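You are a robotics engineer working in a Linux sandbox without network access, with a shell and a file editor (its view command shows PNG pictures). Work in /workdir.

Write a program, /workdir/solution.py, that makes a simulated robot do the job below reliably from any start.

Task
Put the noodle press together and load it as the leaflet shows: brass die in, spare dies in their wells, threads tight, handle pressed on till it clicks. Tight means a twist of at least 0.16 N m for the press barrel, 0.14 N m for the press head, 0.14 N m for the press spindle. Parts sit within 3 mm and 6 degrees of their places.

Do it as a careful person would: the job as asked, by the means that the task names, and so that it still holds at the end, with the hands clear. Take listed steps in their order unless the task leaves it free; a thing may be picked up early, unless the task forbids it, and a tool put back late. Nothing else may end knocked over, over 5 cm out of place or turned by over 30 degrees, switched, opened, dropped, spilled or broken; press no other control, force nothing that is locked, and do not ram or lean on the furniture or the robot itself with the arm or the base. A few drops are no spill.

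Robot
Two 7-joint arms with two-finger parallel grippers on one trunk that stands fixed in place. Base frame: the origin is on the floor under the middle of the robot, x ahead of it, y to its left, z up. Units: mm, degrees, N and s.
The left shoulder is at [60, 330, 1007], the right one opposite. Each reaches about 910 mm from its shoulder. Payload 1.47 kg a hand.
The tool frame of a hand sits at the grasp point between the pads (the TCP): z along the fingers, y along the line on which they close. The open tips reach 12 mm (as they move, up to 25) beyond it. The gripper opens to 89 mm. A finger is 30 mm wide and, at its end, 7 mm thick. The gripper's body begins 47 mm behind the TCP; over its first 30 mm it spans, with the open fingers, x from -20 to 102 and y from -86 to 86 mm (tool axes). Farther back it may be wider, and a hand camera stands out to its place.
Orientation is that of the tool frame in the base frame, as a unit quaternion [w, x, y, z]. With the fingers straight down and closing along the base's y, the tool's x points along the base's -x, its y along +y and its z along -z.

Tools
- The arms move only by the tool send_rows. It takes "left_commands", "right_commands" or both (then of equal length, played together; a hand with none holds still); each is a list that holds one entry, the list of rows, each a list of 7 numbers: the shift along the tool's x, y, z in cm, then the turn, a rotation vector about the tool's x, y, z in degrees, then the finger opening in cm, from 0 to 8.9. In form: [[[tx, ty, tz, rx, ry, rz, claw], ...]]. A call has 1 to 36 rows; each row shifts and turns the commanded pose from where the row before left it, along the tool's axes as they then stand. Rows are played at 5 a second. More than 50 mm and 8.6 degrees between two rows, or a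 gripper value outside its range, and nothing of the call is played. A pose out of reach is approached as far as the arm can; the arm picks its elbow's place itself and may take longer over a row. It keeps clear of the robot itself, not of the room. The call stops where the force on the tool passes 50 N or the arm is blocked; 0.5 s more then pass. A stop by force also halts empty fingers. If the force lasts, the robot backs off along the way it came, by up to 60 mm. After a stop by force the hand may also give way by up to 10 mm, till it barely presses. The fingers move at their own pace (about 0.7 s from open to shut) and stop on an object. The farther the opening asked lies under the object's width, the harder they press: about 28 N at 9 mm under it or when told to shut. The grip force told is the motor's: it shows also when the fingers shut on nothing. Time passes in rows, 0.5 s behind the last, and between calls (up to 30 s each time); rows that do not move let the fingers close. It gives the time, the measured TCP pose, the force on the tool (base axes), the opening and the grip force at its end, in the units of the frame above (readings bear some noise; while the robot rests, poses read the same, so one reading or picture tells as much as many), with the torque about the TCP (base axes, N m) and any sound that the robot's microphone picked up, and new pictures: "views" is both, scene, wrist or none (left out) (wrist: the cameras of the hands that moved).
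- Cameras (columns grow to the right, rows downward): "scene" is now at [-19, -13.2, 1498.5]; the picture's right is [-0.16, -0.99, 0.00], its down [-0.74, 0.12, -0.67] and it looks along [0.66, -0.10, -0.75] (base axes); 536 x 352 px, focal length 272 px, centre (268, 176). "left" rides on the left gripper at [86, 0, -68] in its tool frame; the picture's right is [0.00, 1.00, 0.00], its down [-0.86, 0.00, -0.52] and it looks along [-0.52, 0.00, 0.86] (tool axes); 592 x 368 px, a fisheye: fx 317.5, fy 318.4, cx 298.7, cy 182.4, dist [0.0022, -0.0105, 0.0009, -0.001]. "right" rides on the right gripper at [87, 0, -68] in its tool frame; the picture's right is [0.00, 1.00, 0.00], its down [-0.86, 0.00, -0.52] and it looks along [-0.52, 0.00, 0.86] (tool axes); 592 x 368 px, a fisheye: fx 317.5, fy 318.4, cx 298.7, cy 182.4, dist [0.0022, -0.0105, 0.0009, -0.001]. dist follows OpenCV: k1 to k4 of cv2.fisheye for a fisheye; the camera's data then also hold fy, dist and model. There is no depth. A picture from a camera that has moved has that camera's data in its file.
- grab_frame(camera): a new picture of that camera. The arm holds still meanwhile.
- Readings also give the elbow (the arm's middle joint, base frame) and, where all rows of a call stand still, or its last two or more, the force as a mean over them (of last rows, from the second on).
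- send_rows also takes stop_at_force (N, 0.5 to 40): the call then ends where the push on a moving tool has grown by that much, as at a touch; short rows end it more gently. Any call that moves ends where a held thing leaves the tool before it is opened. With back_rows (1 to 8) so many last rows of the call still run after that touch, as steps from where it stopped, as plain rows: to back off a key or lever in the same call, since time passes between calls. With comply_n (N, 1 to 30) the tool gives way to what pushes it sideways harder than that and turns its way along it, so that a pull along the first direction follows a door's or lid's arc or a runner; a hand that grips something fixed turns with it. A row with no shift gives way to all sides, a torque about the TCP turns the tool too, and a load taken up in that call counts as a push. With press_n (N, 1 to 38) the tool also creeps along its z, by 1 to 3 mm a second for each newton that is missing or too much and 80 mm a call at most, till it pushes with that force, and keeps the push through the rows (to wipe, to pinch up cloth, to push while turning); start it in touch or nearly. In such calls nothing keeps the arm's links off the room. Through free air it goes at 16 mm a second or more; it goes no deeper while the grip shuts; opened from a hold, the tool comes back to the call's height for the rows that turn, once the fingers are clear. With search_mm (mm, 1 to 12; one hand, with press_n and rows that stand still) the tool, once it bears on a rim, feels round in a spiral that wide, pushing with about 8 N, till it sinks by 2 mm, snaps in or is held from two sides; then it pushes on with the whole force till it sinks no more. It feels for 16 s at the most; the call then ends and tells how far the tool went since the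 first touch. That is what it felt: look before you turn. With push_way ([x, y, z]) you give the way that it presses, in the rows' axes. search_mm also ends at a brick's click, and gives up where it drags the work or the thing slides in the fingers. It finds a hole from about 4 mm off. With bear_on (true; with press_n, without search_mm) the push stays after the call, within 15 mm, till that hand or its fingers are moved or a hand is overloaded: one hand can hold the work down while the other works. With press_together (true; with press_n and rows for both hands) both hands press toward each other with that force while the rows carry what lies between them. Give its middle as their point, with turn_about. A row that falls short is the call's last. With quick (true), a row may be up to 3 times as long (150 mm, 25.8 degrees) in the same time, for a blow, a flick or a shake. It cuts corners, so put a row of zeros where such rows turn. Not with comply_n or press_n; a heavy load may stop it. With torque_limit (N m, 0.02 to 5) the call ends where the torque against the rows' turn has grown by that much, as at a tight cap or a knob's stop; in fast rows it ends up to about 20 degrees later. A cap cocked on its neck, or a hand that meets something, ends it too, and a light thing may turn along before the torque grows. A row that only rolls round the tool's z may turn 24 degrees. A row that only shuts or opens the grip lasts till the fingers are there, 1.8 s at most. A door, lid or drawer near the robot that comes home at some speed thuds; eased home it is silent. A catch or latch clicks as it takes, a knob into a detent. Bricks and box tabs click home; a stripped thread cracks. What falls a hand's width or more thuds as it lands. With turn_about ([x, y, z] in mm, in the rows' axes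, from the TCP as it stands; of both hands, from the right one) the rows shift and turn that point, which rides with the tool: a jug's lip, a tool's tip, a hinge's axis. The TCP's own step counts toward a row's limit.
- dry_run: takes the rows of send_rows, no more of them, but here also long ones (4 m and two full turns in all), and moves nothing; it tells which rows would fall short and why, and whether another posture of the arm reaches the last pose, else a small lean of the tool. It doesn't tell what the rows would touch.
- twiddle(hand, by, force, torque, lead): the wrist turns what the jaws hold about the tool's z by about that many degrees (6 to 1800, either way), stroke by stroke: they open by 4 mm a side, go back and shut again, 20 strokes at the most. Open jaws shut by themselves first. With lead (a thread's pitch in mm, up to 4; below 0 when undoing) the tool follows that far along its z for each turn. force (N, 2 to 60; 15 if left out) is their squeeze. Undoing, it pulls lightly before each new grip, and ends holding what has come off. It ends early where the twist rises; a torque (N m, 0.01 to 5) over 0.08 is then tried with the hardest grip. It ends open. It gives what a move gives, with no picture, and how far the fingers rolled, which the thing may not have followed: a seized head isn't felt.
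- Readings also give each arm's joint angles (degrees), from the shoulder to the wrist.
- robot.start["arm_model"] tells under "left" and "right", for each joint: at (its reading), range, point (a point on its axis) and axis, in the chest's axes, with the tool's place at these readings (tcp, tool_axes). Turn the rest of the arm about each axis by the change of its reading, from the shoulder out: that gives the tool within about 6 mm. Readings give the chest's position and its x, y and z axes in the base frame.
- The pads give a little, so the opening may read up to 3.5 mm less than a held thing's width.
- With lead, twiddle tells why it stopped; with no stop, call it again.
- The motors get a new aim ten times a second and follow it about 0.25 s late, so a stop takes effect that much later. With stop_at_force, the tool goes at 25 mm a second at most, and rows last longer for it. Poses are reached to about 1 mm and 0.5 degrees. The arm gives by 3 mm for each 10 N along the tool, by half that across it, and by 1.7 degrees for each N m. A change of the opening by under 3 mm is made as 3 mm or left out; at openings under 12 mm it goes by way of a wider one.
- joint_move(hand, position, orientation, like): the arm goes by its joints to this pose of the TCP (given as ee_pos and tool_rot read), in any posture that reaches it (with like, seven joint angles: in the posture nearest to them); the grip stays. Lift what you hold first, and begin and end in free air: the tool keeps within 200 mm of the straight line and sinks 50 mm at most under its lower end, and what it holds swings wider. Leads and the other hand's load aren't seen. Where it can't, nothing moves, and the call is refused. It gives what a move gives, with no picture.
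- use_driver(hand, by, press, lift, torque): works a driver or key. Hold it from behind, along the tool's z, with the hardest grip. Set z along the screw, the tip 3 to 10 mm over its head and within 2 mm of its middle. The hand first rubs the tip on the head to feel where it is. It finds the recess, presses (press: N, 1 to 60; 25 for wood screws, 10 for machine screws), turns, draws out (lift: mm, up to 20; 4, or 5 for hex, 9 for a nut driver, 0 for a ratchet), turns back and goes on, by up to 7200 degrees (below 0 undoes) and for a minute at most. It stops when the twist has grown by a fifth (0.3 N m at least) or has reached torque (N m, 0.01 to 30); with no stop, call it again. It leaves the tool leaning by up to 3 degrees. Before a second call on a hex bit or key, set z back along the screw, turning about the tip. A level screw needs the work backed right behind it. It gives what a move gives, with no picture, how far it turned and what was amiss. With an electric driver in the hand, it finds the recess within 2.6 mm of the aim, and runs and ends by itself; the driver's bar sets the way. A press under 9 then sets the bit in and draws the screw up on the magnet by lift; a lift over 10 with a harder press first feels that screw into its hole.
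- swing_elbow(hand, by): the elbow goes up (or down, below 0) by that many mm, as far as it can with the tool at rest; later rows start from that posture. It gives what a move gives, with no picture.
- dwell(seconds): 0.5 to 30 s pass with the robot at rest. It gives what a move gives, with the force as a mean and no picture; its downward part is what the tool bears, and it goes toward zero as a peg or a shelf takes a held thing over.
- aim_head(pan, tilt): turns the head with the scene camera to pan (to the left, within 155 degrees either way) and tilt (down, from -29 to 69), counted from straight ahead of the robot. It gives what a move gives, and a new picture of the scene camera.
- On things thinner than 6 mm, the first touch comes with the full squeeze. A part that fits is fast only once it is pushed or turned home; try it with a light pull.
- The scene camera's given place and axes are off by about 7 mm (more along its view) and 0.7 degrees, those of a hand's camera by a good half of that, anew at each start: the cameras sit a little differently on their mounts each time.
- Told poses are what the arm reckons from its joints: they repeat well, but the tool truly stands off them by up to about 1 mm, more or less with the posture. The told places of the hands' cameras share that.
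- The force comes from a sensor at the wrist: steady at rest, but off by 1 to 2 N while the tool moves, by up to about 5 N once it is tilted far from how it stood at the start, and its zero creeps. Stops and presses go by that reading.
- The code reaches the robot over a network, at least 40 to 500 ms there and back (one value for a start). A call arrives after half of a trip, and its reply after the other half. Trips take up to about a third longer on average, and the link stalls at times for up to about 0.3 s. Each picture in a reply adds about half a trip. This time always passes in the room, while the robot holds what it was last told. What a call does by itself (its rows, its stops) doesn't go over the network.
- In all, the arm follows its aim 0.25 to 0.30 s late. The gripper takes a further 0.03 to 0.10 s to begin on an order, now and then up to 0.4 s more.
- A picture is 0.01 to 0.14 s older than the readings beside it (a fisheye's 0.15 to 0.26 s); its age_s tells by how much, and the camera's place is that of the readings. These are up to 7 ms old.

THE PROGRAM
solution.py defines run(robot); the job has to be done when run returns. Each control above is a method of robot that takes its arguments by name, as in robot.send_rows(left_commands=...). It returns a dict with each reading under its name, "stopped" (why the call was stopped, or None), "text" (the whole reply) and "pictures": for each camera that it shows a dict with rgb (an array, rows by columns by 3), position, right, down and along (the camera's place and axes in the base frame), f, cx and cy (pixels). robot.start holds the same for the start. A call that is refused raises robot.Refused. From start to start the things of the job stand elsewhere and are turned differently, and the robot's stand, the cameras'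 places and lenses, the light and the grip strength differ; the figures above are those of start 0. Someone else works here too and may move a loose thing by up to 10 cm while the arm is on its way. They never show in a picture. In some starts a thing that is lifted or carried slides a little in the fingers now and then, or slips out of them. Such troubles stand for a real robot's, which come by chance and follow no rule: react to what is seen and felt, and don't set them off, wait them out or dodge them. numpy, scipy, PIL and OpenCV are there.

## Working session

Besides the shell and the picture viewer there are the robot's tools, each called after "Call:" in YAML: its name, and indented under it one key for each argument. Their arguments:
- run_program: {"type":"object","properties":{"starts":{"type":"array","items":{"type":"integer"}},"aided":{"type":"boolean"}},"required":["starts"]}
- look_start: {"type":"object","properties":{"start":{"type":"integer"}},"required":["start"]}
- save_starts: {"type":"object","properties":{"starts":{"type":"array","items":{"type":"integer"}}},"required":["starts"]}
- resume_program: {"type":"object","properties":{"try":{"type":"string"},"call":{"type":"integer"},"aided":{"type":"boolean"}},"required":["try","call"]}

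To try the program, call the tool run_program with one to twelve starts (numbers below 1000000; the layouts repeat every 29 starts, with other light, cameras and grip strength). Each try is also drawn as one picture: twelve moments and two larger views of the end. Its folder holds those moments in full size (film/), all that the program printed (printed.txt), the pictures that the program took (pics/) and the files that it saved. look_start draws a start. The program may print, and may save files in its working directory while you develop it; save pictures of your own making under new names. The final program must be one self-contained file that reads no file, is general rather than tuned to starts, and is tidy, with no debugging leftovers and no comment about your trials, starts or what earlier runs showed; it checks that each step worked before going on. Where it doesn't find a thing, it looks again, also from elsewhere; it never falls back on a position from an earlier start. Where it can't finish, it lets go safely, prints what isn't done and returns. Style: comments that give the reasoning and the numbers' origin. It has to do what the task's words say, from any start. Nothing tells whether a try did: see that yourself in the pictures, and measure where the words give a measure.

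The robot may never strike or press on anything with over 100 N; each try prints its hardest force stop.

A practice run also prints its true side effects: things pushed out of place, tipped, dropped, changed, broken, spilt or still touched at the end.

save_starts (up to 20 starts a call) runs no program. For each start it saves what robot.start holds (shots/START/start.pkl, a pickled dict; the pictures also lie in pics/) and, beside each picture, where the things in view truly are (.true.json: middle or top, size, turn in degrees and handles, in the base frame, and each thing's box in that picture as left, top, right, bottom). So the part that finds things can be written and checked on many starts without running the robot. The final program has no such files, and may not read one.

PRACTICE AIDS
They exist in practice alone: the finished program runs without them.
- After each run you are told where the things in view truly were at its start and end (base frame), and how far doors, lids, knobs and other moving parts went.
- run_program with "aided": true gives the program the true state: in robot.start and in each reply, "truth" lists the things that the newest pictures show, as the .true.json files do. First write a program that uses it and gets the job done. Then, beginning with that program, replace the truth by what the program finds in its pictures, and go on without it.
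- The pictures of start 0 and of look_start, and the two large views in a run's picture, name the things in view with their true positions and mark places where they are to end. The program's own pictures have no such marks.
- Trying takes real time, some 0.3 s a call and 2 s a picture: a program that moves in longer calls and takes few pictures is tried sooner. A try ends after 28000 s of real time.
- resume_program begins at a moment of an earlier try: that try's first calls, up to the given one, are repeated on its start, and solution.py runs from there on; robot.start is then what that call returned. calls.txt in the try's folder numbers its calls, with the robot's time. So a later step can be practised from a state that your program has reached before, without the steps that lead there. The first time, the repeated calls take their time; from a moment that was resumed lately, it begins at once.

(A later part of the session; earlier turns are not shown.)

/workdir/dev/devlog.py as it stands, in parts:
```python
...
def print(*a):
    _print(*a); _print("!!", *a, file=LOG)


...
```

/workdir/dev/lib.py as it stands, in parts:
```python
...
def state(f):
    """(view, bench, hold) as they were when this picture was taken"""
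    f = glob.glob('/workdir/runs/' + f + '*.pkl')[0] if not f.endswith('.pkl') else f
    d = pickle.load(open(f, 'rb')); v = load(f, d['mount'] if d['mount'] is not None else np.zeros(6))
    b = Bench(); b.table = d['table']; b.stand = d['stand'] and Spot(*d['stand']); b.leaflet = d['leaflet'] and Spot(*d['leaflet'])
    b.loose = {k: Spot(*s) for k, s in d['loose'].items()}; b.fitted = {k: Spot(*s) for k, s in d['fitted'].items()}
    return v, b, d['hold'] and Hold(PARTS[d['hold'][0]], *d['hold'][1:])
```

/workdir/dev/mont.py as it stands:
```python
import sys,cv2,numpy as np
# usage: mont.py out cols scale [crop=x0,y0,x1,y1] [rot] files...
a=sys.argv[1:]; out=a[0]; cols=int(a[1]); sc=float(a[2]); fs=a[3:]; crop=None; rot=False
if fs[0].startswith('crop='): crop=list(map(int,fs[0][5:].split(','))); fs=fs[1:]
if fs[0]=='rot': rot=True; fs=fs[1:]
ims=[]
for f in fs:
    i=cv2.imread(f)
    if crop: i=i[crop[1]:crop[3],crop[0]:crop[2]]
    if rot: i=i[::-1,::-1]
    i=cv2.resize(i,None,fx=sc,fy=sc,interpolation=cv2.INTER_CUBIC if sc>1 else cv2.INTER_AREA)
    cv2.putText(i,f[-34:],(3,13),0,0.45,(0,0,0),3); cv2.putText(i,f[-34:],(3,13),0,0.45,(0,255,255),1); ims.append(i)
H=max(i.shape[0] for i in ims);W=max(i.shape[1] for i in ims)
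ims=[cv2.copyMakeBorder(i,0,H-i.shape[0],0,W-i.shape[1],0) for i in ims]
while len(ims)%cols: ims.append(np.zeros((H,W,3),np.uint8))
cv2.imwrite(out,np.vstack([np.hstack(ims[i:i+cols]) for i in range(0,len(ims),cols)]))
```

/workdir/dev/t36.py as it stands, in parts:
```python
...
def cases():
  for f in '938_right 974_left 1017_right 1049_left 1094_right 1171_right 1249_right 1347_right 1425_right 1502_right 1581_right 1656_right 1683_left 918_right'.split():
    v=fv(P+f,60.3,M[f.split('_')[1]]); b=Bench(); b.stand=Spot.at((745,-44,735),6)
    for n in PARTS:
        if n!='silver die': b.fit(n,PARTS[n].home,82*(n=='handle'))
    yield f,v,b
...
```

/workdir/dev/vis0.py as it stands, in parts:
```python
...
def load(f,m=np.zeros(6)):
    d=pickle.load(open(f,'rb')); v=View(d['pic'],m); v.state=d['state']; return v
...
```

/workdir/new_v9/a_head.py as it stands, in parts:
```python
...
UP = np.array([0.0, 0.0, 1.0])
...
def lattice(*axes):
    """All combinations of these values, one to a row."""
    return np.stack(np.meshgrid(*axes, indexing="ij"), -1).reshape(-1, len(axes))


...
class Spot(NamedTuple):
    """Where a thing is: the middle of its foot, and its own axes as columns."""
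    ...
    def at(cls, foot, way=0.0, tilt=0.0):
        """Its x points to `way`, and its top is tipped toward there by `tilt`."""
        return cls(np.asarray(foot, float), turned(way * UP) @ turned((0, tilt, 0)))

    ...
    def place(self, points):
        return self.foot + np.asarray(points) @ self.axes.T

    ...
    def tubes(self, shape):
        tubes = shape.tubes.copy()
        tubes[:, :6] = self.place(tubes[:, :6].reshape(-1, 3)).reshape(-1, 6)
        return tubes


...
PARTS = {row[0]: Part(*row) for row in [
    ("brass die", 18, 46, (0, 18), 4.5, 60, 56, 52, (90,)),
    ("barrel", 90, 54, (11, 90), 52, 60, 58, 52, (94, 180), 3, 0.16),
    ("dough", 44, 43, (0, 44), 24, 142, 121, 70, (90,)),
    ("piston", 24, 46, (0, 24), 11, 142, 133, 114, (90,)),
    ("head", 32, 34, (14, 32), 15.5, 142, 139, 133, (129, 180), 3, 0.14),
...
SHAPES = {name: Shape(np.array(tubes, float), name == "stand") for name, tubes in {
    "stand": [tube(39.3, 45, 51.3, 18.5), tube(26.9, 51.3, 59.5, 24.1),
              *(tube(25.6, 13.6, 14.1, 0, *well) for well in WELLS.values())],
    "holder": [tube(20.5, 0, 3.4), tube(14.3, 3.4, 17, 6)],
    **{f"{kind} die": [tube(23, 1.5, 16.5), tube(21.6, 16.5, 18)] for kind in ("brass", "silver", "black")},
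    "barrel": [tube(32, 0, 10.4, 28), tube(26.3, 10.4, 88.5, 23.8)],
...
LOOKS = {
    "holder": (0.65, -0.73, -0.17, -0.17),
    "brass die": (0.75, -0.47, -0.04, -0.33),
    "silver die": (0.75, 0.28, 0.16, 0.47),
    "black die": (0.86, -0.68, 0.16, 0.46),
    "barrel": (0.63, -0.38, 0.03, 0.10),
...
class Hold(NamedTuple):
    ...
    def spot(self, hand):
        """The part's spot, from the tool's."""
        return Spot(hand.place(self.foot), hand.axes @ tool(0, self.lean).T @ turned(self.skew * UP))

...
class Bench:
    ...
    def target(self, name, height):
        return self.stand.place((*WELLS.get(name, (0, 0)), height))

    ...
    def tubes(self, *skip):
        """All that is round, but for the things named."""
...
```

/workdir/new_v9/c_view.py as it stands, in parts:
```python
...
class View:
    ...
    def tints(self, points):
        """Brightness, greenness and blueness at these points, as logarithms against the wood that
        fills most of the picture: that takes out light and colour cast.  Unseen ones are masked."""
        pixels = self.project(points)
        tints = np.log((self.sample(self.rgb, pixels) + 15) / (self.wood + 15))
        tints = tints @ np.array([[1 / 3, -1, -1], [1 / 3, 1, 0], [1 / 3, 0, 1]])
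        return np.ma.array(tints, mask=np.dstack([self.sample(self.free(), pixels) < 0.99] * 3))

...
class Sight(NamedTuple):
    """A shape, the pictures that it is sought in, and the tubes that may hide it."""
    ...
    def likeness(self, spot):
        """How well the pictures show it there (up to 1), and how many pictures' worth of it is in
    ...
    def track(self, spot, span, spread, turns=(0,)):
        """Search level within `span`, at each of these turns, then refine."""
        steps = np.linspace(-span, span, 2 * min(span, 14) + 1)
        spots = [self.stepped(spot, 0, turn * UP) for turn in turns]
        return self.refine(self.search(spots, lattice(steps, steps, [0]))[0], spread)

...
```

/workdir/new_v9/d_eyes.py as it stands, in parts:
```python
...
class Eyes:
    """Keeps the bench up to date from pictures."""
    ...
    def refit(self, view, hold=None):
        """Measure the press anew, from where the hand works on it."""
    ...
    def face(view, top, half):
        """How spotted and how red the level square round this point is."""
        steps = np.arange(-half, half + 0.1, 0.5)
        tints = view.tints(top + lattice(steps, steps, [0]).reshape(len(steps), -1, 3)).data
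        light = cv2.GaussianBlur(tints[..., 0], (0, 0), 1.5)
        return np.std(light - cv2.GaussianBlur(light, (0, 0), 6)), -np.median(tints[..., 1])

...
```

```bash
cd /workdir/dev; export OMP_NUM_THREADS=1 OPENBLAS_NUM_THREADS=1; cat > t37.py <<'E'
from lib import *
import re
def face3(v,top,half=13):
    steps=np.arange(-half,half+.1,.5); t=v.tints(top+lattice(steps,steps,[0]).reshape(len(steps),-1,3)).data
    return np.median(t.reshape(-1,3),axis=0)
rows=[]
fs=[f for f in sorted(glob.glob('/workdir/runs/0[4-7]*/v*_regard_*.pkl')+glob.glob('/workdir/runs/0[4-7]*/v*_inspect_*.pkl'))]
print(len(fs))
for f in fs[int(sys.argv[1])::2]:
    try: v,b,h=state(f)
    except Exception as e: continue
    if b.stand is None or v.d['mount'] is None or h is not None: continue
    name=v.d['tag'].split(' ',1)[1]
    calib=len(v.d.get('tables',{}))<2
    if not calib and name not in ('brass die','dough','piston','black die','silver die'): continue
    if calib and np.random.rand()<.75: continue
    K=v.d.get('known',{}); e=Eyes(b)
    try: e.refit(v)
    except Trouble: continue
    for n in (('brass die','black die','silver die') if calib else (name,)):
        p=PARTS[n]; b.fitted.pop(n,None); spot=Spot.at(b.target(n,p.home)); s=Sight(SHAPES[n],[v],b.tubes(n))
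        found=s.track(spot,6,(2,2,0,0)); t=K.get(n)
        if calib: truth=False
        elif t is None: continue
        else: truth=np.linalg.norm(np.array(t['centre'])-spot.place(p.height/2*UP))<8
        top=found.foot+p.height*UP
        rows.append((f,n,bool(truth),float(s.likeness(found)[0])/LOOKS[n][0],float(e.face(v,top,13)[0]),*face3(v,top)))
pickle.dump(rows,open(f'/tmp/t37_{sys.argv[1]}.pkl','wb'))
E
(timeout 550 python3 t37.py 0 & timeout 550 python3 t37.py 1; wait); ls -la /tmp/t37_*
```

```text
1722
1722
-rw-r--r-- 1 agent agent 66410 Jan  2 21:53 /tmp/t37_0.pkl
-rw-r--r-- 1 agent agent 61965 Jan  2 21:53 /tmp/t37_1.pkl
```

```bash
cd /workdir/dev; export OMP_NUM_THREADS=1; cat > t38.py <<'E'
from t36 import *
R=pickle.load(open('/tmp/t37_0.pkl','rb'))+pickle.load(open('/tmp/t37_1.pkl','rb'))
def face3(v,top,half=13):
    steps=np.arange(-half,half+.1,.5); t=v.tints(top+lattice(steps,steps,[0]).reshape(len(steps),-1,3)).data
    return np.median(t.reshape(-1,3),axis=0)
q=lambda a:np.percentile(a,[0,5,50,95,100])
for n in ('brass die','dough','piston','black die','silver die'):
    for truth in (True,False):
        A=np.array([r[3:] for r in R if r[1]==n and r[2]==truth])
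        if not len(A): continue
        print(n,truth,len(A),'lk',q(A[:,0]),'spot',q(A[:,1]),'\n     L',q(A[:,2]),'G',q(A[:,3]),'B',q(A[:,4]),'G-B/2',q(A[:,3]-A[:,4]/2))
print('empty seats that pass all but the green test')
for r in R:
    if not r[2] and r[3]>.5 and (r[4]>.038,-r[6]>.1)==(r[1].endswith('die'),r[1]=='piston'): print(r[0][14:],r[1],np.array(r[3:]))
print('true seats that fail')
for r in R:
    if r[2] and not(r[3]>.5 and r[6]<.3 and (r[4]>.038,-r[6]>.1)==(r[1].endswith('die'),r[1]=='piston')): print(r[0][14:],r[1],np.array(r[3:]))
for f,v,b in cases():
    Eyes(b).refit(v); print(f,face3(v,b.target('silver die',31)),face3(v,b.target('black die',31)))
E
python3 t38.py
```

```text
right [ 2.71  0.73  6.61 -0.14  0.42  0.17] [744.16 -43.94 735.15]
left [-4.49 -5.12  3.15 -0.6  -0.5   0.18] [744.72 -45.53 736.36]
brass die True 47 lk [0.67 0.74 1.06 1.1  1.11] spot [0.05 0.07 0.13 0.18 0.19] 
     L [-0.62 -0.33  0.26  0.43  0.47] G [-0.06 -0.05  0.1   0.19  0.2 ] B [-0.43 -0.42 -0.07  0.48  0.52] G-B/2 [-0.08 -0.07  0.14  0.17  0.2 ]
brass die False 195 lk [0.   0.   1.   1.08 1.1 ] spot [0.   0.   0.09 0.2  0.25] 
     L [-2.5  -2.36 -0.95 -0.36  0.1 ] G [-0.02  0.18  0.46  0.65  0.68] B [-0.37  0.44  0.6   0.75  0.8 ] G-B/2 [-0.1  -0.08  0.17  0.28  0.31]
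dough True 33 lk [0.66 0.74 0.95 1.07 1.09] spot [0.01 0.01 0.01 0.02 0.03] 
     L [-0.56 -0.55 -0.37 -0.21 -0.07] G [0.1  0.1  0.12 0.12 0.12] B [0.21 0.23 0.29 0.32 0.32] G-B/2 [-0.04 -0.04 -0.03 -0.01 -0.01]
dough False 51 lk [-0.1   0.    0.    0.77  1.06] spot [0.   0.   0.   0.17 0.27] 
     L [-2.64 -2.53 -2.31 -0.14  0.04] G [-0.04 -0.03  0.16  0.2   0.21] B [-0.42 -0.38  0.46  0.57  0.6 ] G-B/2 [-0.1  -0.1  -0.07  0.15  0.17]
piston True 33 lk [0.86 0.87 0.94 0.97 0.97] spot [0.   0.   0.01 0.01 0.01] 
     L [-0.4  -0.37 -0.26 -0.14 -0.07] G [-0.66 -0.58 -0.48 -0.37 -0.33] B [-0.41 -0.33 -0.24 -0.12 -0.1 ] G-B/2 [-0.45 -0.42 -0.37 -0.31 -0.27]
piston False 51 lk [0.   0.   0.24 0.7  0.88] spot [0.   0.   0.01 0.24 0.29] 
     L [-2.46 -2.39 -0.61 -0.25 -0.18] G [-0.8  -0.77  0.12  0.22  0.23] B [-0.68 -0.61  0.3   0.6   0.62] G-B/2 [-0.48 -0.47 -0.08 -0.03 -0.  ]
black die True 45 lk [0.   0.74 0.84 0.9  0.91] spot [0.09 0.1  0.13 0.16 0.21] 
     L [-0.8  -0.61 -0.41 -0.31 -0.26] G [-0.09 -0.02  0.12  0.16  0.17] B [0.15 0.23 0.4  0.48 0.51] G-B/2 [-0.16 -0.13 -0.08 -0.07 -0.  ]
black die False 243 lk [0.   0.18 0.53 0.86 0.92] spot [0.   0.01 0.01 0.18 0.23] 
     L [-2.37 -0.9  -0.34  0.02  0.13] G [0.09 0.21 0.44 0.75 0.78] B [0.22 0.41 0.59 0.82 0.86] G-B/2 [-0.1  -0.01  0.14  0.33  0.35]
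silver die True 41 lk [0.   0.99 1.08 1.12 1.12] spot [0.02 0.1  0.16 0.21 0.25] 
     L [-0.13  0.13  0.5   0.63  0.7 ] G [0.03 0.09 0.15 0.19 0.28] B [0.3  0.35 0.45 0.53 0.55] G-B/2 [-0.12 -0.1  -0.07 -0.05  0.09]
silver die False 258 lk [0.   0.23 0.66 0.97 1.03] spot [0.   0.01 0.01 0.21 0.26] 
     L [-2.5  -2.26 -0.27  0.05  0.09] G [0.08 0.17 0.4  0.63 0.68] B [0.2  0.34 0.56 0.74 0.79] G-B/2 [-0.1  -0.07  0.13  0.26  0.29]
empty seats that pass all but the green test
049_start202/v010_r_regard_.pkl brass die [ 1.06  0.12 -0.87  0.58  0.72]
049_start203/v015_l_regard_.pkl brass die [ 1.03  0.08 -1.2   0.68  0.77]
054_start36/v033_r_regard_brass_die.pkl brass die [ 0.85  0.15 -0.98  0.63  0.75]
054_start37/v011_r_regard_.pkl brass die [ 1.04  0.05 -0.53  0.32  0.53]
054_start38/v013_r_regard_.pkl brass die [ 1.03  0.08 -1.2   0.56  0.65]
054_start39/v013_r_regard_.pkl brass die [ 1.06  0.08 -1.02  0.56  0.63]
054_start39/v019_l_regard_.pkl brass die [ 1.03  0.09 -1.04  0.56  0.67]
054_start39/v063_r_regard_dough.pkl dough [ 0.78  0.   -2.28  0.15  0.45]
054_start40/v033_r_regard_brass_die.pkl brass die [ 1.    0.15 -1.22  0.57  0.68]
054_start41/v012_r_regard_.pkl brass die [ 1.01  0.08 -0.95  0.65  0.77]
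054_start41/v012_r_regard_.pkl silver die [ 0.55  0.08 -0.41  0.4   0.59]
054_start41/v014_r_regard_.pkl brass die [ 1.08  0.05 -0.42  0.29  0.51]
054_start41/v065_l_regard_piston.pkl piston [ 0.74  0.01 -0.44 -0.7  -0.47]
055_start42/v014_r_regard_.pkl brass die [ 1.05  0.05 -0.57  0.33  0.55]
055_start43/v024_r_regard_.pkl brass die [ 1.08  0.13 -0.9   0.6   0.72]
055_start43/v028_r_regard_.pkl brass die [ 1.01  0.06 -0.46  0.31  0.53]
055_start43/v030_l_regard_.pkl brass die [ 1.08  0.2  -0.76  0.47  0.61]
055_start43/v030_l_regard_.pkl silver die [ 0.57  0.06 -0.23  0.51  0.62]
055_start43/v047_r_regard_brass_die.pkl brass die [ 0.73  0.16 -0.89  0.39  0.57]
055_start44/v012_r_regard_.pkl brass die [ 1.07  0.08 -0.93  0.64  0.77]
055_start44/v012_r_regard_.pkl silver die [ 0.6   0.05 -0.49  0.49  0.66]
055_start44/v014_r_regard_.pkl brass die [ 1.04  0.04 -0.57  0.34  0.56]
055_start44/v016_l_regard_.pkl brass die [ 1.09  0.2  -0.78  0.49  0.63]
055_start44/v016_l_regard_.pkl black die [ 0.58  0.06 -0.05  0.36  0.56]
055_start44/v018_l_regard_.pkl brass die [ 0.99  0.07 -0.83  0.6   0.71]
055_start44/v033_l_regard_brass_die.pkl brass die [ 0.94  0.17 -0.97  0.61  0.71]
055_start44/v211_r_regard_silver_die.pkl silver die [ 0.6   0.06 -0.02  0.2   0.32]
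055_start44/v227_r_regard_silver_die.pkl silver die [ 0.65  0.08 -0.1   0.17  0.27]
055_start44/v243_r_regard_silver_die.pkl silver die [ 0.67  0.06 -0.21  0.31  0.42]
055_start44/v259_r_regard_silver_die.pkl silver die [ 0.66  0.09 -0.08  0.24  0.36]
055_start45/v010_r_regard_.pkl brass die [ 1.05  0.1  -0.96  0.6   0.74]
055_start45/v018_l_regard_.pkl brass die [ 1.05  0.07 -0.9   0.62  0.75]
055_start45/v033_r_regard_brass_die.pkl brass die [ 0.86  0.14 -0.86  0.66  0.71]
055_start45/v039_l_regard_brass_die.pkl brass die [ 1.1   0.17  0.1  -0.02 -0.37]
055_start45/v053_r_regard_piston.pkl piston [ 0.88  0.01 -0.26 -0.52 -0.26]
055_start46/v013_r_regard_.pkl brass die [ 0.95  0.1  -1.2   0.53  0.62]
055_start46/v013_r_regard_.pkl silver die [ 0.59  0.09 -0.38  0.36  0.51]
055_start46/v015_l_regard_.pkl brass die [ 1.06  0.13 -1.21  0.64  0.71]
055_start46/v015_l_regard_.pkl black die [ 0.5   0.04 -0.64  0.72  0.77]
055_start47/v009_r_regard_.pkl brass die [ 1.05  0.19 -0.96  0.5   0.58]
055_start47/v009_r_regard_.pkl silver die [0.72 0.11 0.04 0.27 0.46]
056_start48/v013_r_regard_.pkl brass die [ 0.95  0.08 -1.32  0.54  0.63]
056_start48/v015_l_regard_.pkl brass die [ 1.08  0.12 -1.25  0.65  0.71]
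056_start49/v013_r_regard_.pkl brass die [ 0.95  0.08 -1.42  0.53  0.6 ]
056_start49/v017_l_regard_.pkl brass die [ 0.98  0.06 -0.37  0.26  0.49]
056_start49/v055_l_regard_dough.pkl dough [ 0.58  0.   -2.54  0.15  0.47]
056_start50/v014_r_regard_.pkl brass die [ 1.    0.05 -0.49  0.3   0.53]
056_start50/v135_r_regard_silver_die.pkl silver die [ 0.69  0.26 -2.36  0.18  0.51]
056_start50/v169_r_regard_silver_die.pkl silver die [ 0.7   0.26 -2.31  0.17  0.5 ]
056_start50/v203_r_regard_silver_die.pkl silver die [ 0.71  0.26 -2.35  0.18  0.5 ]
056_start51/v010_r_regard_.pkl brass die [ 1.08  0.11 -1.07  0.6   0.72]
056_start51/v014_r_regard_.pkl brass die [ 0.99  0.05 -0.42  0.28  0.51]
056_start51/v020_l_regard_.pkl brass die [ 0.97  0.05 -0.45  0.28  0.47]
056_start51/v033_r_regard_brass_die.pkl brass die [ 1.08  0.12 -1.02  0.53  0.65]
056_start52/v018_l_regard_.pkl brass die [ 1.02  0.08 -0.88  0.61  0.75]
056_start52/v018_l_regard_.pkl black die [ 0.53  0.05 -0.49  0.55  0.7 ]
056_start53/v019_l_regard_.pkl brass die [ 1.02  0.1  -1.01  0.45  0.55]
056_start53/v032_r_regard_brass_die.pkl brass die [ 0.95  0.2  -0.97  0.39  0.55]
056_start53/v046_r_regard_brass_die.pkl brass die [ 0.51  0.16 -0.76  0.62  0.74]
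056_start53/v058_r_regard_brass_die.pkl brass die [ 0.95  0.2  -1.03  0.4   0.55]
056_start53/v084_r_regard_brass_die.pkl brass die [ 0.97  0.18 -0.99  0.42  0.56]
056_start53/v098_r_regard_brass_die.pkl brass die [ 0.51  0.17 -0.76  0.63  0.75]
056_start53/v110_r_regard_brass_die.pkl brass die [ 0.96  0.2  -0.94  0.37  0.54]
061_start48/v017_l_regard_.pkl brass die [ 0.9   0.07 -0.27  0.25  0.47]
061_start50/v013_r_regard_.pkl brass die [ 1.07  0.07 -1.03  0.46  0.5 ]
061_start50/v017_l_regard_.pkl brass die [ 1.    0.08 -0.92  0.6   0.73]
061_start51/v019_l_regard_.pkl brass die [ 0.97  0.11 -1.13  0.54  0.64]
061_start51/v032_r_regard_brass_die.pkl brass die [ 0.75  0.09 -1.2   0.09  0.27]
061_start51/v034_r_regard_brass_die.pkl brass die [ 0.53  0.06 -2.23  0.17  0.5 ]
061_start52/v009_r_regard_.pkl brass die [ 1.06  0.13 -0.91  0.56  0.7 ]
061_start52/v009_r_regard_.pkl black die [ 0.52  0.06 -0.43  0.65  0.76]
061_start52/v013_r_regard_.pkl brass die [ 1.04  0.06 -0.91  0.53  0.61]
061_start52/v019_l_regard_.pkl brass die [ 1.02  0.08 -0.93  0.53  0.62]
061_start52/v032_r_regard_brass_die.pkl brass die [ 1.03  0.21 -0.97  0.51  0.61]
061_start52/v158_r_regard_silver_die.pkl silver die [ 0.68  0.22 -0.44  0.58  0.7 ]
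061_start53/v032_r_regard_brass_die.pkl brass die [ 0.68  0.25 -1.19  0.57  0.65]
061_start53/v092_r_regard_dough.pkl dough [ 0.65  0.   -2.52  0.2   0.55]
061_start54/v019_l_regard_.pkl brass die [ 1.06  0.1  -1.09  0.46  0.57]
061_start54/v032_r_regard_brass_die.pkl brass die [ 0.95  0.17 -0.54  0.22  0.39]
061_start54/v034_r_regard_brass_die.pkl brass die [ 0.86  0.22 -1.16  0.45  0.6 ]
069_start214/v031_l_regard_.pkl brass die [ 1.03  0.09 -1.02  0.66  0.8 ]
073_start55/v012_r_regard_.pkl brass die [ 1.01  0.06 -0.61  0.41  0.55]
073_start55/v012_r_regard_.pkl silver die [ 0.6   0.06 -0.36  0.41  0.54]
073_start55/v014_r_regard_.pkl brass die [ 0.98  0.05 -0.53  0.33  0.53]
073_start55/v020_l_regard_.pkl brass die [ 1.08  0.06 -0.61  0.37  0.51]
073_start57/v010_r_regard_.pkl brass die [ 1.04  0.11 -0.91  0.59  0.74]
073_start57/v016_l_regard_.pkl brass die [ 1.09  0.2  -0.77  0.48  0.61]
077_start58/v020_l_regard_.pkl brass die [ 0.97  0.05 -0.49  0.3   0.49]
077_start59/v009_r_regard_.pkl brass die [ 1.03  0.19 -0.91  0.43  0.53]
077_start59/v009_r_regard_.pkl black die [ 0.51  0.06 -0.36  0.6   0.66]
077_start59/v011_r_regard_.pkl brass die [ 0.94  0.06 -0.41  0.24  0.42]
077_start60/v012_r_regard_.pkl brass die [ 1.01  0.08 -0.34  0.27  0.45]
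077_start60/v012_r_regard_.pkl silver die [ 0.67  0.1  -0.39  0.29  0.46]
077_start60/v014_r_regard_.pkl brass die [ 0.94  0.07 -0.22  0.22  0.42]
077_start60/v018_l_regard_.pkl brass die [ 0.95  0.07 -0.42  0.36  0.51]
077_start60/v018_l_regard_.pkl black die [ 0.67  0.07 -0.12  0.34  0.51]
077_start61/v009_r_regard_.pkl brass die [ 1.05  0.19 -0.84  0.45  0.56]
077_start61/v013_r_regard_.pkl brass die [ 0.98  0.08 -1.48  0.56  0.61]
077_start61/v013_r_regard_.pkl silver die [ 0.55  0.07 -0.56  0.38  0.51]
077_start62/v009_r_regard_.pkl brass die [ 1.01  0.11 -0.98  0.58  0.72]
077_start62/v009_r_regard_.pkl black die [ 0.51  0.07 -0.51  0.67  0.78]
077_start62/v011_r_regard_.pkl brass die [ 1.09  0.06 -0.59  0.37  0.56]
077_start62/v015_l_regard_.pkl brass die [ 1.09  0.1  -1.14  0.65  0.75]
077_start63/v014_r_regard_.pkl brass die [ 0.99  0.06 -0.3   0.25  0.49]
077_start63/v016_l_regard_.pkl brass die [ 1.04  0.25 -0.79  0.45  0.56]
077_start63/v020_l_regard_.pkl brass die [ 0.96  0.05 -0.48  0.29  0.47]
077_start64/v019_l_regard_.pkl brass die [ 1.02  0.1  -0.94  0.46  0.56]
077_start65/v010_r_regard_.pkl brass die [ 1.08  0.12 -1.12  0.59  0.69]
077_start65/v020_l_regard_.pkl brass die [ 0.95  0.06 -0.36  0.27  0.44]
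077_start67/v015_l_regard_.pkl brass die [ 1.07  0.11 -1.17  0.66  0.77]
077_start68/v012_r_regard_.pkl brass die [ 1.05  0.09 -0.65  0.42  0.58]
077_start68/v014_r_regard_.pkl brass die [ 1.01  0.07 -0.48  0.3   0.54]
077_start68/v018_l_regard_.pkl brass die [ 1.02  0.06 -0.59  0.42  0.61]
077_start68/v018_l_regard_.pkl black die [ 0.59  0.09 -0.24  0.34  0.56]
077_start69/v027_r_regard_.pkl brass die [ 0.94  0.1  -1.1   0.41  0.54]
049_start200/v012_r_regard_.pkl brass die [ 1.    0.1  -0.87  0.57  0.66]
049_start200/v012_r_regard_.pkl silver die [ 0.64  0.09 -0.29  0.39  0.53]
049_start202/v013_r_regard_.pkl brass die [ 1.02  0.08 -1.03  0.6   0.7 ]
049_start202/v013_r_regard_.pkl silver die [ 0.54  0.05 -0.36  0.43  0.58]
049_start203/v018_l_regard_.pkl brass die [ 1.01  0.08 -0.88  0.62  0.76]
054_start36/v019_l_regard_.pkl brass die [ 1.04  0.1  -1.    0.57  0.69]
054_start36/v034_r_regard_brass_die.pkl brass die [ 0.92  0.1  -0.98  0.62  0.74]
054_start36/v046_l_regard_brass_die.pkl brass die [ 0.79  0.14 -0.86  0.63  0.72]
054_start37/v018_l_regard_.pkl brass die [ 1.01  0.07 -0.87  0.62  0.75]
054_start38/v010_r_regard_.pkl brass die [ 1.07  0.11 -1.04  0.6   0.73]
054_start39/v010_r_regard_.pkl brass die [ 1.07  0.12 -0.94  0.59  0.72]
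054_start39/v010_r_regard_.pkl silver die [ 0.65  0.04 -0.44  0.61  0.73]
054_start39/v012_r_regard_.pkl brass die [ 1.02  0.08 -1.    0.64  0.76]
054_start39/v012_r_regard_.pkl silver die [ 0.67  0.06 -0.48  0.55  0.69]
054_start39/v014_r_regard_.pkl brass die [ 0.99  0.04 -0.56  0.33  0.54]
054_start40/v019_l_regard_.pkl brass die [ 0.93  0.12 -1.17  0.51  0.6 ]
054_start40/v032_r_regard_brass_die.pkl brass die [ 0.91  0.12 -0.66  0.31  0.5 ]
054_start40/v034_r_regard_brass_die.pkl brass die [ 0.96  0.11 -1.03  0.53  0.67]
054_start41/v011_r_regard_.pkl brass die [ 1.02  0.07 -0.42  0.27  0.48]
054_start41/v064_l_regard_piston.pkl piston [ 0.66  0.01 -0.35 -0.74 -0.57]
054_start41/v066_l_regard_piston.pkl piston [ 0.78  0.01 -0.41 -0.77 -0.57]
055_start42/v009_r_regard_.pkl brass die [ 1.07  0.13 -1.    0.6   0.73]
055_start42/v009_r_regard_.pkl black die [ 0.51  0.05 -0.47  0.69  0.79]
055_start42/v015_l_regard_.pkl brass die [ 1.04  0.11 -1.12  0.66  0.76]
055_start43/v033_l_regard_.pkl brass die [ 0.98  0.09 -1.05  0.55  0.62]
055_start43/v046_r_regard_brass_die.pkl brass die [ 1.04  0.18 -0.8   0.46  0.59]
055_start43/v048_r_regard_brass_die.pkl brass die [ 0.92  0.13 -1.    0.43  0.62]
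055_start44/v009_r_regard_.pkl brass die [ 1.08  0.15 -1.03  0.59  0.7 ]
055_start44/v017_l_regard_.pkl brass die [ 1.04  0.05 -0.55  0.35  0.57]
055_start44/v032_l_regard_brass_die.pkl brass die [ 0.91  0.08 -0.87  0.57  0.69]
055_start44/v048_r_regard_dough.pkl dough [ 1.06  0.03 -0.52  0.12  0.3 ]
055_start44/v202_l_regard_black_die.pkl black die [ 0.59  0.22 -0.51  0.68  0.79]
055_start45/v013_r_regard_.pkl brass die [ 1.05  0.09 -1.14  0.59  0.67]
055_start45/v013_r_regard_.pkl silver die [ 0.56  0.06 -0.39  0.4   0.54]
055_start45/v034_r_regard_brass_die.pkl brass die [ 0.91  0.09 -0.96  0.61  0.73]
055_start45/v048_r_regard_dough.pkl dough [ 0.77  0.02 -0.41  0.12  0.31]
055_start46/v018_l_regard_.pkl brass die [ 1.03  0.08 -0.91  0.62  0.74]
055_start47/v016_l_regard_.pkl brass die [ 1.04  0.17 -0.82  0.45  0.51]
055_start47/v016_l_regard_.pkl black die [0.56 0.06 0.08 0.3  0.46]
056_start48/v010_r_regard_.pkl brass die [ 1.08  0.14 -1.15  0.63  0.73]
056_start48/v018_l_regard_.pkl brass die [ 1.01  0.11 -0.86  0.63  0.72]
056_start48/v020_l_regard_.pkl brass die [ 0.89  0.05 -0.35  0.25  0.44]
056_start48/v220_r_regard_silver_die.pkl silver die [ 0.83  0.11 -0.22  0.17  0.45]
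056_start49/v012_r_regard_.pkl brass die [ 1.01  0.11 -0.94  0.6   0.72]
056_start49/v012_r_regard_.pkl silver die [ 0.71  0.09 -0.28  0.41  0.6 ]
056_start49/v018_l_regard_.pkl brass die [ 1.    0.1  -0.85  0.61  0.72]
056_start49/v056_l_regard_dough.pkl dough [ 0.56  0.   -2.64  0.15  0.49]
056_start50/v019_l_regard_.pkl brass die [ 1.04  0.06 -0.67  0.33  0.52]
056_start50/v042_r_regard_brass_die.pkl brass die [ 1.01  0.07 -0.77  0.49  0.59]
056_start50/v146_r_regard_silver_die.pkl silver die [ 0.71  0.26 -2.26  0.18  0.5 ]
056_start50/v158_r_regard_silver_die.pkl silver die [ 0.69  0.26 -2.37  0.17  0.49]
056_start50/v180_r_regard_silver_die.pkl silver die [ 0.7   0.26 -2.27  0.18  0.49]
056_start50/v192_r_regard_silver_die.pkl silver die [ 0.69  0.26 -2.29  0.18  0.5 ]
056_start51/v019_l_regard_.pkl brass die [ 0.96  0.11 -1.11  0.51  0.62]
056_start51/v032_r_regard_brass_die.pkl brass die [ 1.01  0.19 -1.04  0.44  0.56]
056_start52/v165_r_regard_silver_die.pkl silver die [ 0.56  0.2  -2.28  0.16  0.49]
056_start53/v016_l_regard_.pkl brass die [ 1.06  0.19 -0.73  0.42  0.54]
056_start53/v016_l_regard_.pkl black die [0.62 0.06 0.09 0.28 0.48]
056_start53/v045_r_regard_brass_die.pkl brass die [ 0.96  0.18 -1.04  0.42  0.56]
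056_start53/v059_r_regard_brass_die.pkl brass die [ 0.5   0.16 -0.76  0.62  0.75]
056_start53/v071_r_regard_brass_die.pkl brass die [ 0.97  0.21 -0.97  0.39  0.54]
056_start53/v097_r_regard_brass_die.pkl brass die [ 0.94  0.2  -1.03  0.4   0.55]
056_start53/v111_r_regard_brass_die.pkl brass die [ 0.51  0.17 -0.76  0.62  0.75]
056_start53/v169_l_regard_silver_die.pkl silver die [ 0.54  0.19 -0.04  0.33  0.49]
061_start48/v014_r_regard_.pkl brass die [ 0.96  0.06 -0.28  0.26  0.46]
061_start48/v126_r_regard_black_die.pkl black die [ 0.57  0.12 -1.21  0.12  0.28]
061_start50/v010_r_regard_.pkl brass die [ 1.08  0.12 -0.97  0.57  0.71]
061_start50/v056_r_regard_dough.pkl dough [ 0.65  0.   -2.32  0.19  0.55]
061_start50/v141_r_regard_silver_die.pkl silver die [ 0.74  0.2  -0.3   0.45  0.59]
061_start50/v143_r_regard_silver_die.pkl silver die [ 0.51  0.04 -0.45  0.63  0.74]
061_start51/v018_l_regard_.pkl brass die [ 0.98  0.06 -0.6   0.43  0.61]
061_start51/v033_r_regard_brass_die.pkl brass die [ 1.03  0.13 -1.1   0.58  0.72]
061_start51/v142_r_regard_silver_die.pkl silver die [0.53 0.12 0.03 0.14 0.42]
061_start52/v018_l_regard_.pkl brass die [ 1.09  0.05 -0.71  0.49  0.65]
061_start52/v018_l_regard_.pkl black die [ 0.61  0.06 -0.37  0.44  0.62]
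061_start52/v033_r_regard_brass_die.pkl brass die [ 0.85  0.15 -0.94  0.64  0.76]
061_start52/v157_r_regard_silver_die.pkl silver die [ 0.65  0.26 -0.37  0.49  0.64]
061_start53/v010_r_regard_.pkl brass die [ 1.07  0.16 -1.    0.6   0.73]
061_start53/v018_l_regard_.pkl brass die [ 1.    0.06 -0.55  0.37  0.55]
061_start53/v045_r_regard_brass_die.pkl brass die [ 0.93  0.13 -1.15  0.39  0.54]
061_start54/v033_r_regard_brass_die.pkl brass die [ 0.8   0.13 -2.3   0.22  0.6 ]
069_start214/v026_r_regard_.pkl brass die [ 1.07  0.06 -0.69  0.44  0.61]
069_start214/v034_l_regard_.pkl brass die [ 1.05  0.13 -1.    0.54  0.67]
073_start55/v009_r_regard_.pkl brass die [ 1.07  0.14 -0.96  0.57  0.7 ]
073_start55/v009_r_regard_.pkl black die [ 0.52  0.07 -0.42  0.66  0.76]
073_start55/v017_l_regard_.pkl brass die [ 1.09  0.05 -0.64  0.45  0.62]
073_start56/v016_l_regard_.pkl brass die [ 1.09  0.2  -0.8   0.47  0.62]
073_start57/v032_r_regard_brass_die.pkl brass die [ 0.53  0.23 -1.16  0.39  0.56]
077_start58/v013_r_regard_.pkl brass die [ 1.05  0.09 -1.09  0.47  0.58]
077_start58/v013_r_regard_.pkl silver die [ 0.62  0.06 -0.32  0.34  0.5 ]
077_start58/v015_l_regard_.pkl brass die [ 1.07  0.11 -1.25  0.66  0.74]
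077_start59/v016_l_regard_.pkl brass die [ 1.06  0.17 -0.87  0.47  0.54]
077_start59/v016_l_regard_.pkl black die [0.59 0.09 0.02 0.34 0.51]
077_start59/v020_l_regard_.pkl brass die [ 0.97  0.05 -0.38  0.19  0.32]
077_start60/v009_r_regard_.pkl brass die [ 1.03  0.21 -0.86  0.43  0.53]
077_start60/v011_r_regard_.pkl brass die [ 0.94  0.07 -0.36  0.21  0.37]
077_start61/v010_r_regard_.pkl brass die [ 1.07  0.12 -1.26  0.65  0.72]
077_start61/v018_l_regard_.pkl brass die [ 0.9   0.07 -0.33  0.3   0.47]
077_start62/v012_r_regard_.pkl brass die [ 1.04  0.07 -0.57  0.38  0.57]
077_start62/v012_r_regard_.pkl silver die [ 0.54  0.06 -0.42  0.46  0.6 ]
077_start62/v018_l_regard_.pkl brass die [ 1.06  0.06 -0.7   0.48  0.66]
077_start63/v015_l_regard_.pkl brass die [ 1.05  0.11 -1.28  0.68  0.74]
077_start64/v012_r_regard_.pkl brass die [ 1.07  0.07 -0.69  0.46  0.58]
077_start64/v012_r_regard_.pkl silver die [ 0.56  0.06 -0.41  0.44  0.56]
077_start65/v015_l_regard_.pkl brass die [ 1.04  0.12 -1.24  0.64  0.71]
077_start66/v014_r_regard_.pkl brass die [ 0.96  0.06 -0.36  0.25  0.48]
077_start66/v020_l_regard_.pkl brass die [ 0.95  0.06 -0.37  0.27  0.43]
077_start67/v014_r_regard_.pkl brass die [ 1.02  0.05 -0.51  0.33  0.56]
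077_start67/v018_l_regard_.pkl brass die [ 1.07  0.05 -0.67  0.46  0.64]
077_start67/v018_l_regard_.pkl black die [ 0.61  0.04 -0.33  0.44  0.62]
077_start68/v015_l_regard_.pkl brass die [ 1.07  0.1  -1.26  0.66  0.74]
077_start69/v010_r_regard_.pkl brass die [ 1.08  0.11 -1.13  0.62  0.73]
077_start69/v028_r_regard_.pkl brass die [ 0.96  0.05 -0.41  0.27  0.51]
true seats that fail
056_start48/v221_r_regard_silver_die.pkl silver die [ 0.    0.02 -0.13  0.28  0.39]
061_start50/v126_r_regard_black_die.pkl black die [ 0.    0.16 -0.8   0.14  0.29]
938_right [0.5  0.38 0.71] [-0.41  0.63  0.72]
974_left [-0.94  0.5   0.62] [-0.41  0.15  0.44]
1017_right [0.52 0.45 0.79] [-0.9  -0.18 -0.22]
1049_left [-0.86  0.42  0.57] [-0.4   0.16  0.44]
1094_right [0.52 0.45 0.79] [-0.85 -0.16 -0.18]
1171_right [0.48 0.4  0.74] [-0.41  0.63  0.73]
1249_right [0.53 0.41 0.75] [-0.89 -0.18 -0.25]
1347_right [0.5  0.46 0.81] [-0.9  -0.19 -0.26]
1425_right [0.48 0.42 0.75] [-0.4   0.64  0.73]
1502_right [0.54 0.39 0.72] [-0.85 -0.16 -0.17]
1581_right [0.52 0.46 0.8 ] [-0.91 -0.19 -0.27]
1656_right [0.48 0.44 0.76] [-0.4   0.64  0.73]
1683_left [0.35 0.19 0.49] [-0.76  0.15  0.43]
918_right [-0.17  0.36  0.52] [-0.39  0.63  0.7 ]
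```

```bash
cd /workdir/dev; export OMP_NUM_THREADS=1; cat > t39.py <<'E'
from lib import *
R=pickle.load(open('/tmp/t37_0.pkl','rb'))+pickle.load(open('/tmp/t37_1.pkl','rb'))
R+=[('x'*14+'cast','silver die',True,1.08,.16,L,G,B) for L,G,B in ((.5,.38,.71),(.52,.45,.79),(.48,.44,.76),(.5,.46,.81))]
R=[r for r in R if r[5]>-2 and r[3]>.5 and r[4]>.038 and r[1].endswith('die')]   # faces that the fingers do not hide
for k in (0.4,0.6,0.8):
  for n in ('brass die','black die','silver die'):
    T=np.array([r[6]-LOOKS[n][2]-k*max(r[5],0) for r in R if r[1]==n and r[2]]); F=np.array([r[6]-LOOKS[n][2]-k*max(r[5],0) for r in R if r[1]==n and not r[2] and r[0].endswith('regard_.pkl')])
    print(k,n,len(T),'true top',np.sort(T)[-4:],len(F),'empty lowest',np.sort(F)[:8])
E
python3 t39.py; cd ../runs; python3 /workdir/dev/mont.py /tmp/m.png 3 1.0 083_start229/pics/510_right.png 083_start229/pics/514_right.png 083_start229/pics/849_right.png; cd 083_start228; grep -E 'grab' calls.txt | awk '{printf "%s:%s ", $1,$2}'; echo; ls pics | grep png | sed 's/.png//' | sort -n | tr '\n' ' '
```

```text
0.4 brass die 47 true top [0.1  0.11 0.12 0.14] 125 empty lowest [0.23 0.25 0.26 0.28 0.29 0.29 0.29 0.29]
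0.4 black die 44 true top [-0.   -0.    0.01  0.01] 15 empty lowest [0.09 0.1  0.17 0.18 0.18 0.2  0.28 0.28]
0.4 silver die 44 true top [0.02 0.08 0.09 0.1 ] 17 empty lowest [0.1  0.13 0.18 0.2  0.22 0.23 0.24 0.24]
0.6 brass die 47 true top [0.04 0.07 0.07 0.09] 125 empty lowest [0.23 0.25 0.26 0.28 0.29 0.29 0.29 0.29]
0.6 black die 44 true top [-0.   -0.    0.01  0.01] 15 empty lowest [0.07 0.09 0.17 0.18 0.18 0.2  0.28 0.28]
0.6 silver die 44 true top [-0.08 -0.02 -0.01  0.  ] 17 empty lowest [0.09 0.13 0.18 0.2  0.22 0.23 0.24 0.24]
0.8 brass die 47 true top [0.02 0.02 0.03 0.05] 125 empty lowest [0.23 0.25 0.26 0.28 0.29 0.29 0.29 0.29]
0.8 black die 44 true top [-0.   -0.    0.01  0.01] 15 empty lowest [0.05 0.07 0.16 0.18 0.18 0.2  0.28 0.28]
0.8 silver die 44 true top [-0.13 -0.11 -0.1  -0.1 ] 17 empty lowest [0.08 0.13 0.18 0.2  0.22 0.23 0.24 0.24]
4:11.7 6:14.6 8:17.6 10:20.6 13:25.7 15:28.7 17:31.6 19:34.6 22:53.6 24:57.8 26:61.9 28:65.2 30:68.4 32:72.5 35:84.1 37:88.3 39:92.4 41:95.8 43:99.0 45:103.0 47:108.0 49:111.5 55:121.0 58:126.9 64:138.1 66:142.7 68:146.2 74:156.6 77:164.2 89:190.0 141:314.4 143:317.8 151:333.7 157:347.1 159:351.6 161:355.1 165:361.6 168:370.1 175:383.4 178:392.4 180:395.8 186:405.4 189:412.2 201:437.2 260:579.3 262:582.7 268:593.1 271:601.6 281:625.8 381:885.5 383:888.6 391:901.9 394:909.6 403:938.1 405:941.1 407:944.1 409:947.0 412:951.9 414:954.9 416:957.9 418:960.8 421:971.5 423:975.1 425:978.5 427:987.6 429:991.1 435:1000.7 438:1008.6 490:1111.6 492:1117.8 494:1121.2 500:1130.7 503:1136.4 511:1154.2 514:1163.2 516:1169.8 518:1173.2 524:1182.8 527:1189.1 535:1206.6 
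000_left 000_right 000_scene 005_right 008_right 010_right 013_right 017_left 019_left 022_left 024_left 028_right 031_right 033_right 036_right 038_right 041_right 046_left 048_left 051_left 053_left 056_left 058_left 061_left 063_left 071_left 074_left 082_left 084_left 087_left 094_left 098_left 112_left 173_right 175_right 184_right 191_right 193_right 195_right 200_right 203_right 211_right 214_left 216_left 223_left 226_left 239_left 303_right 306_right 312_right 315_right 326_right 432_right 434_right 443_right 446_right 455_right 457_right 459_right 462_right 465_left 467_left 469_left 471_left 474_right 476_right 478_right 480_right 482_right 489_right 492_right 546_left 548_left 550_left 556_left 559_left 567_left 570_right 573_right 575_right 581_right 584_right 592_right 
```

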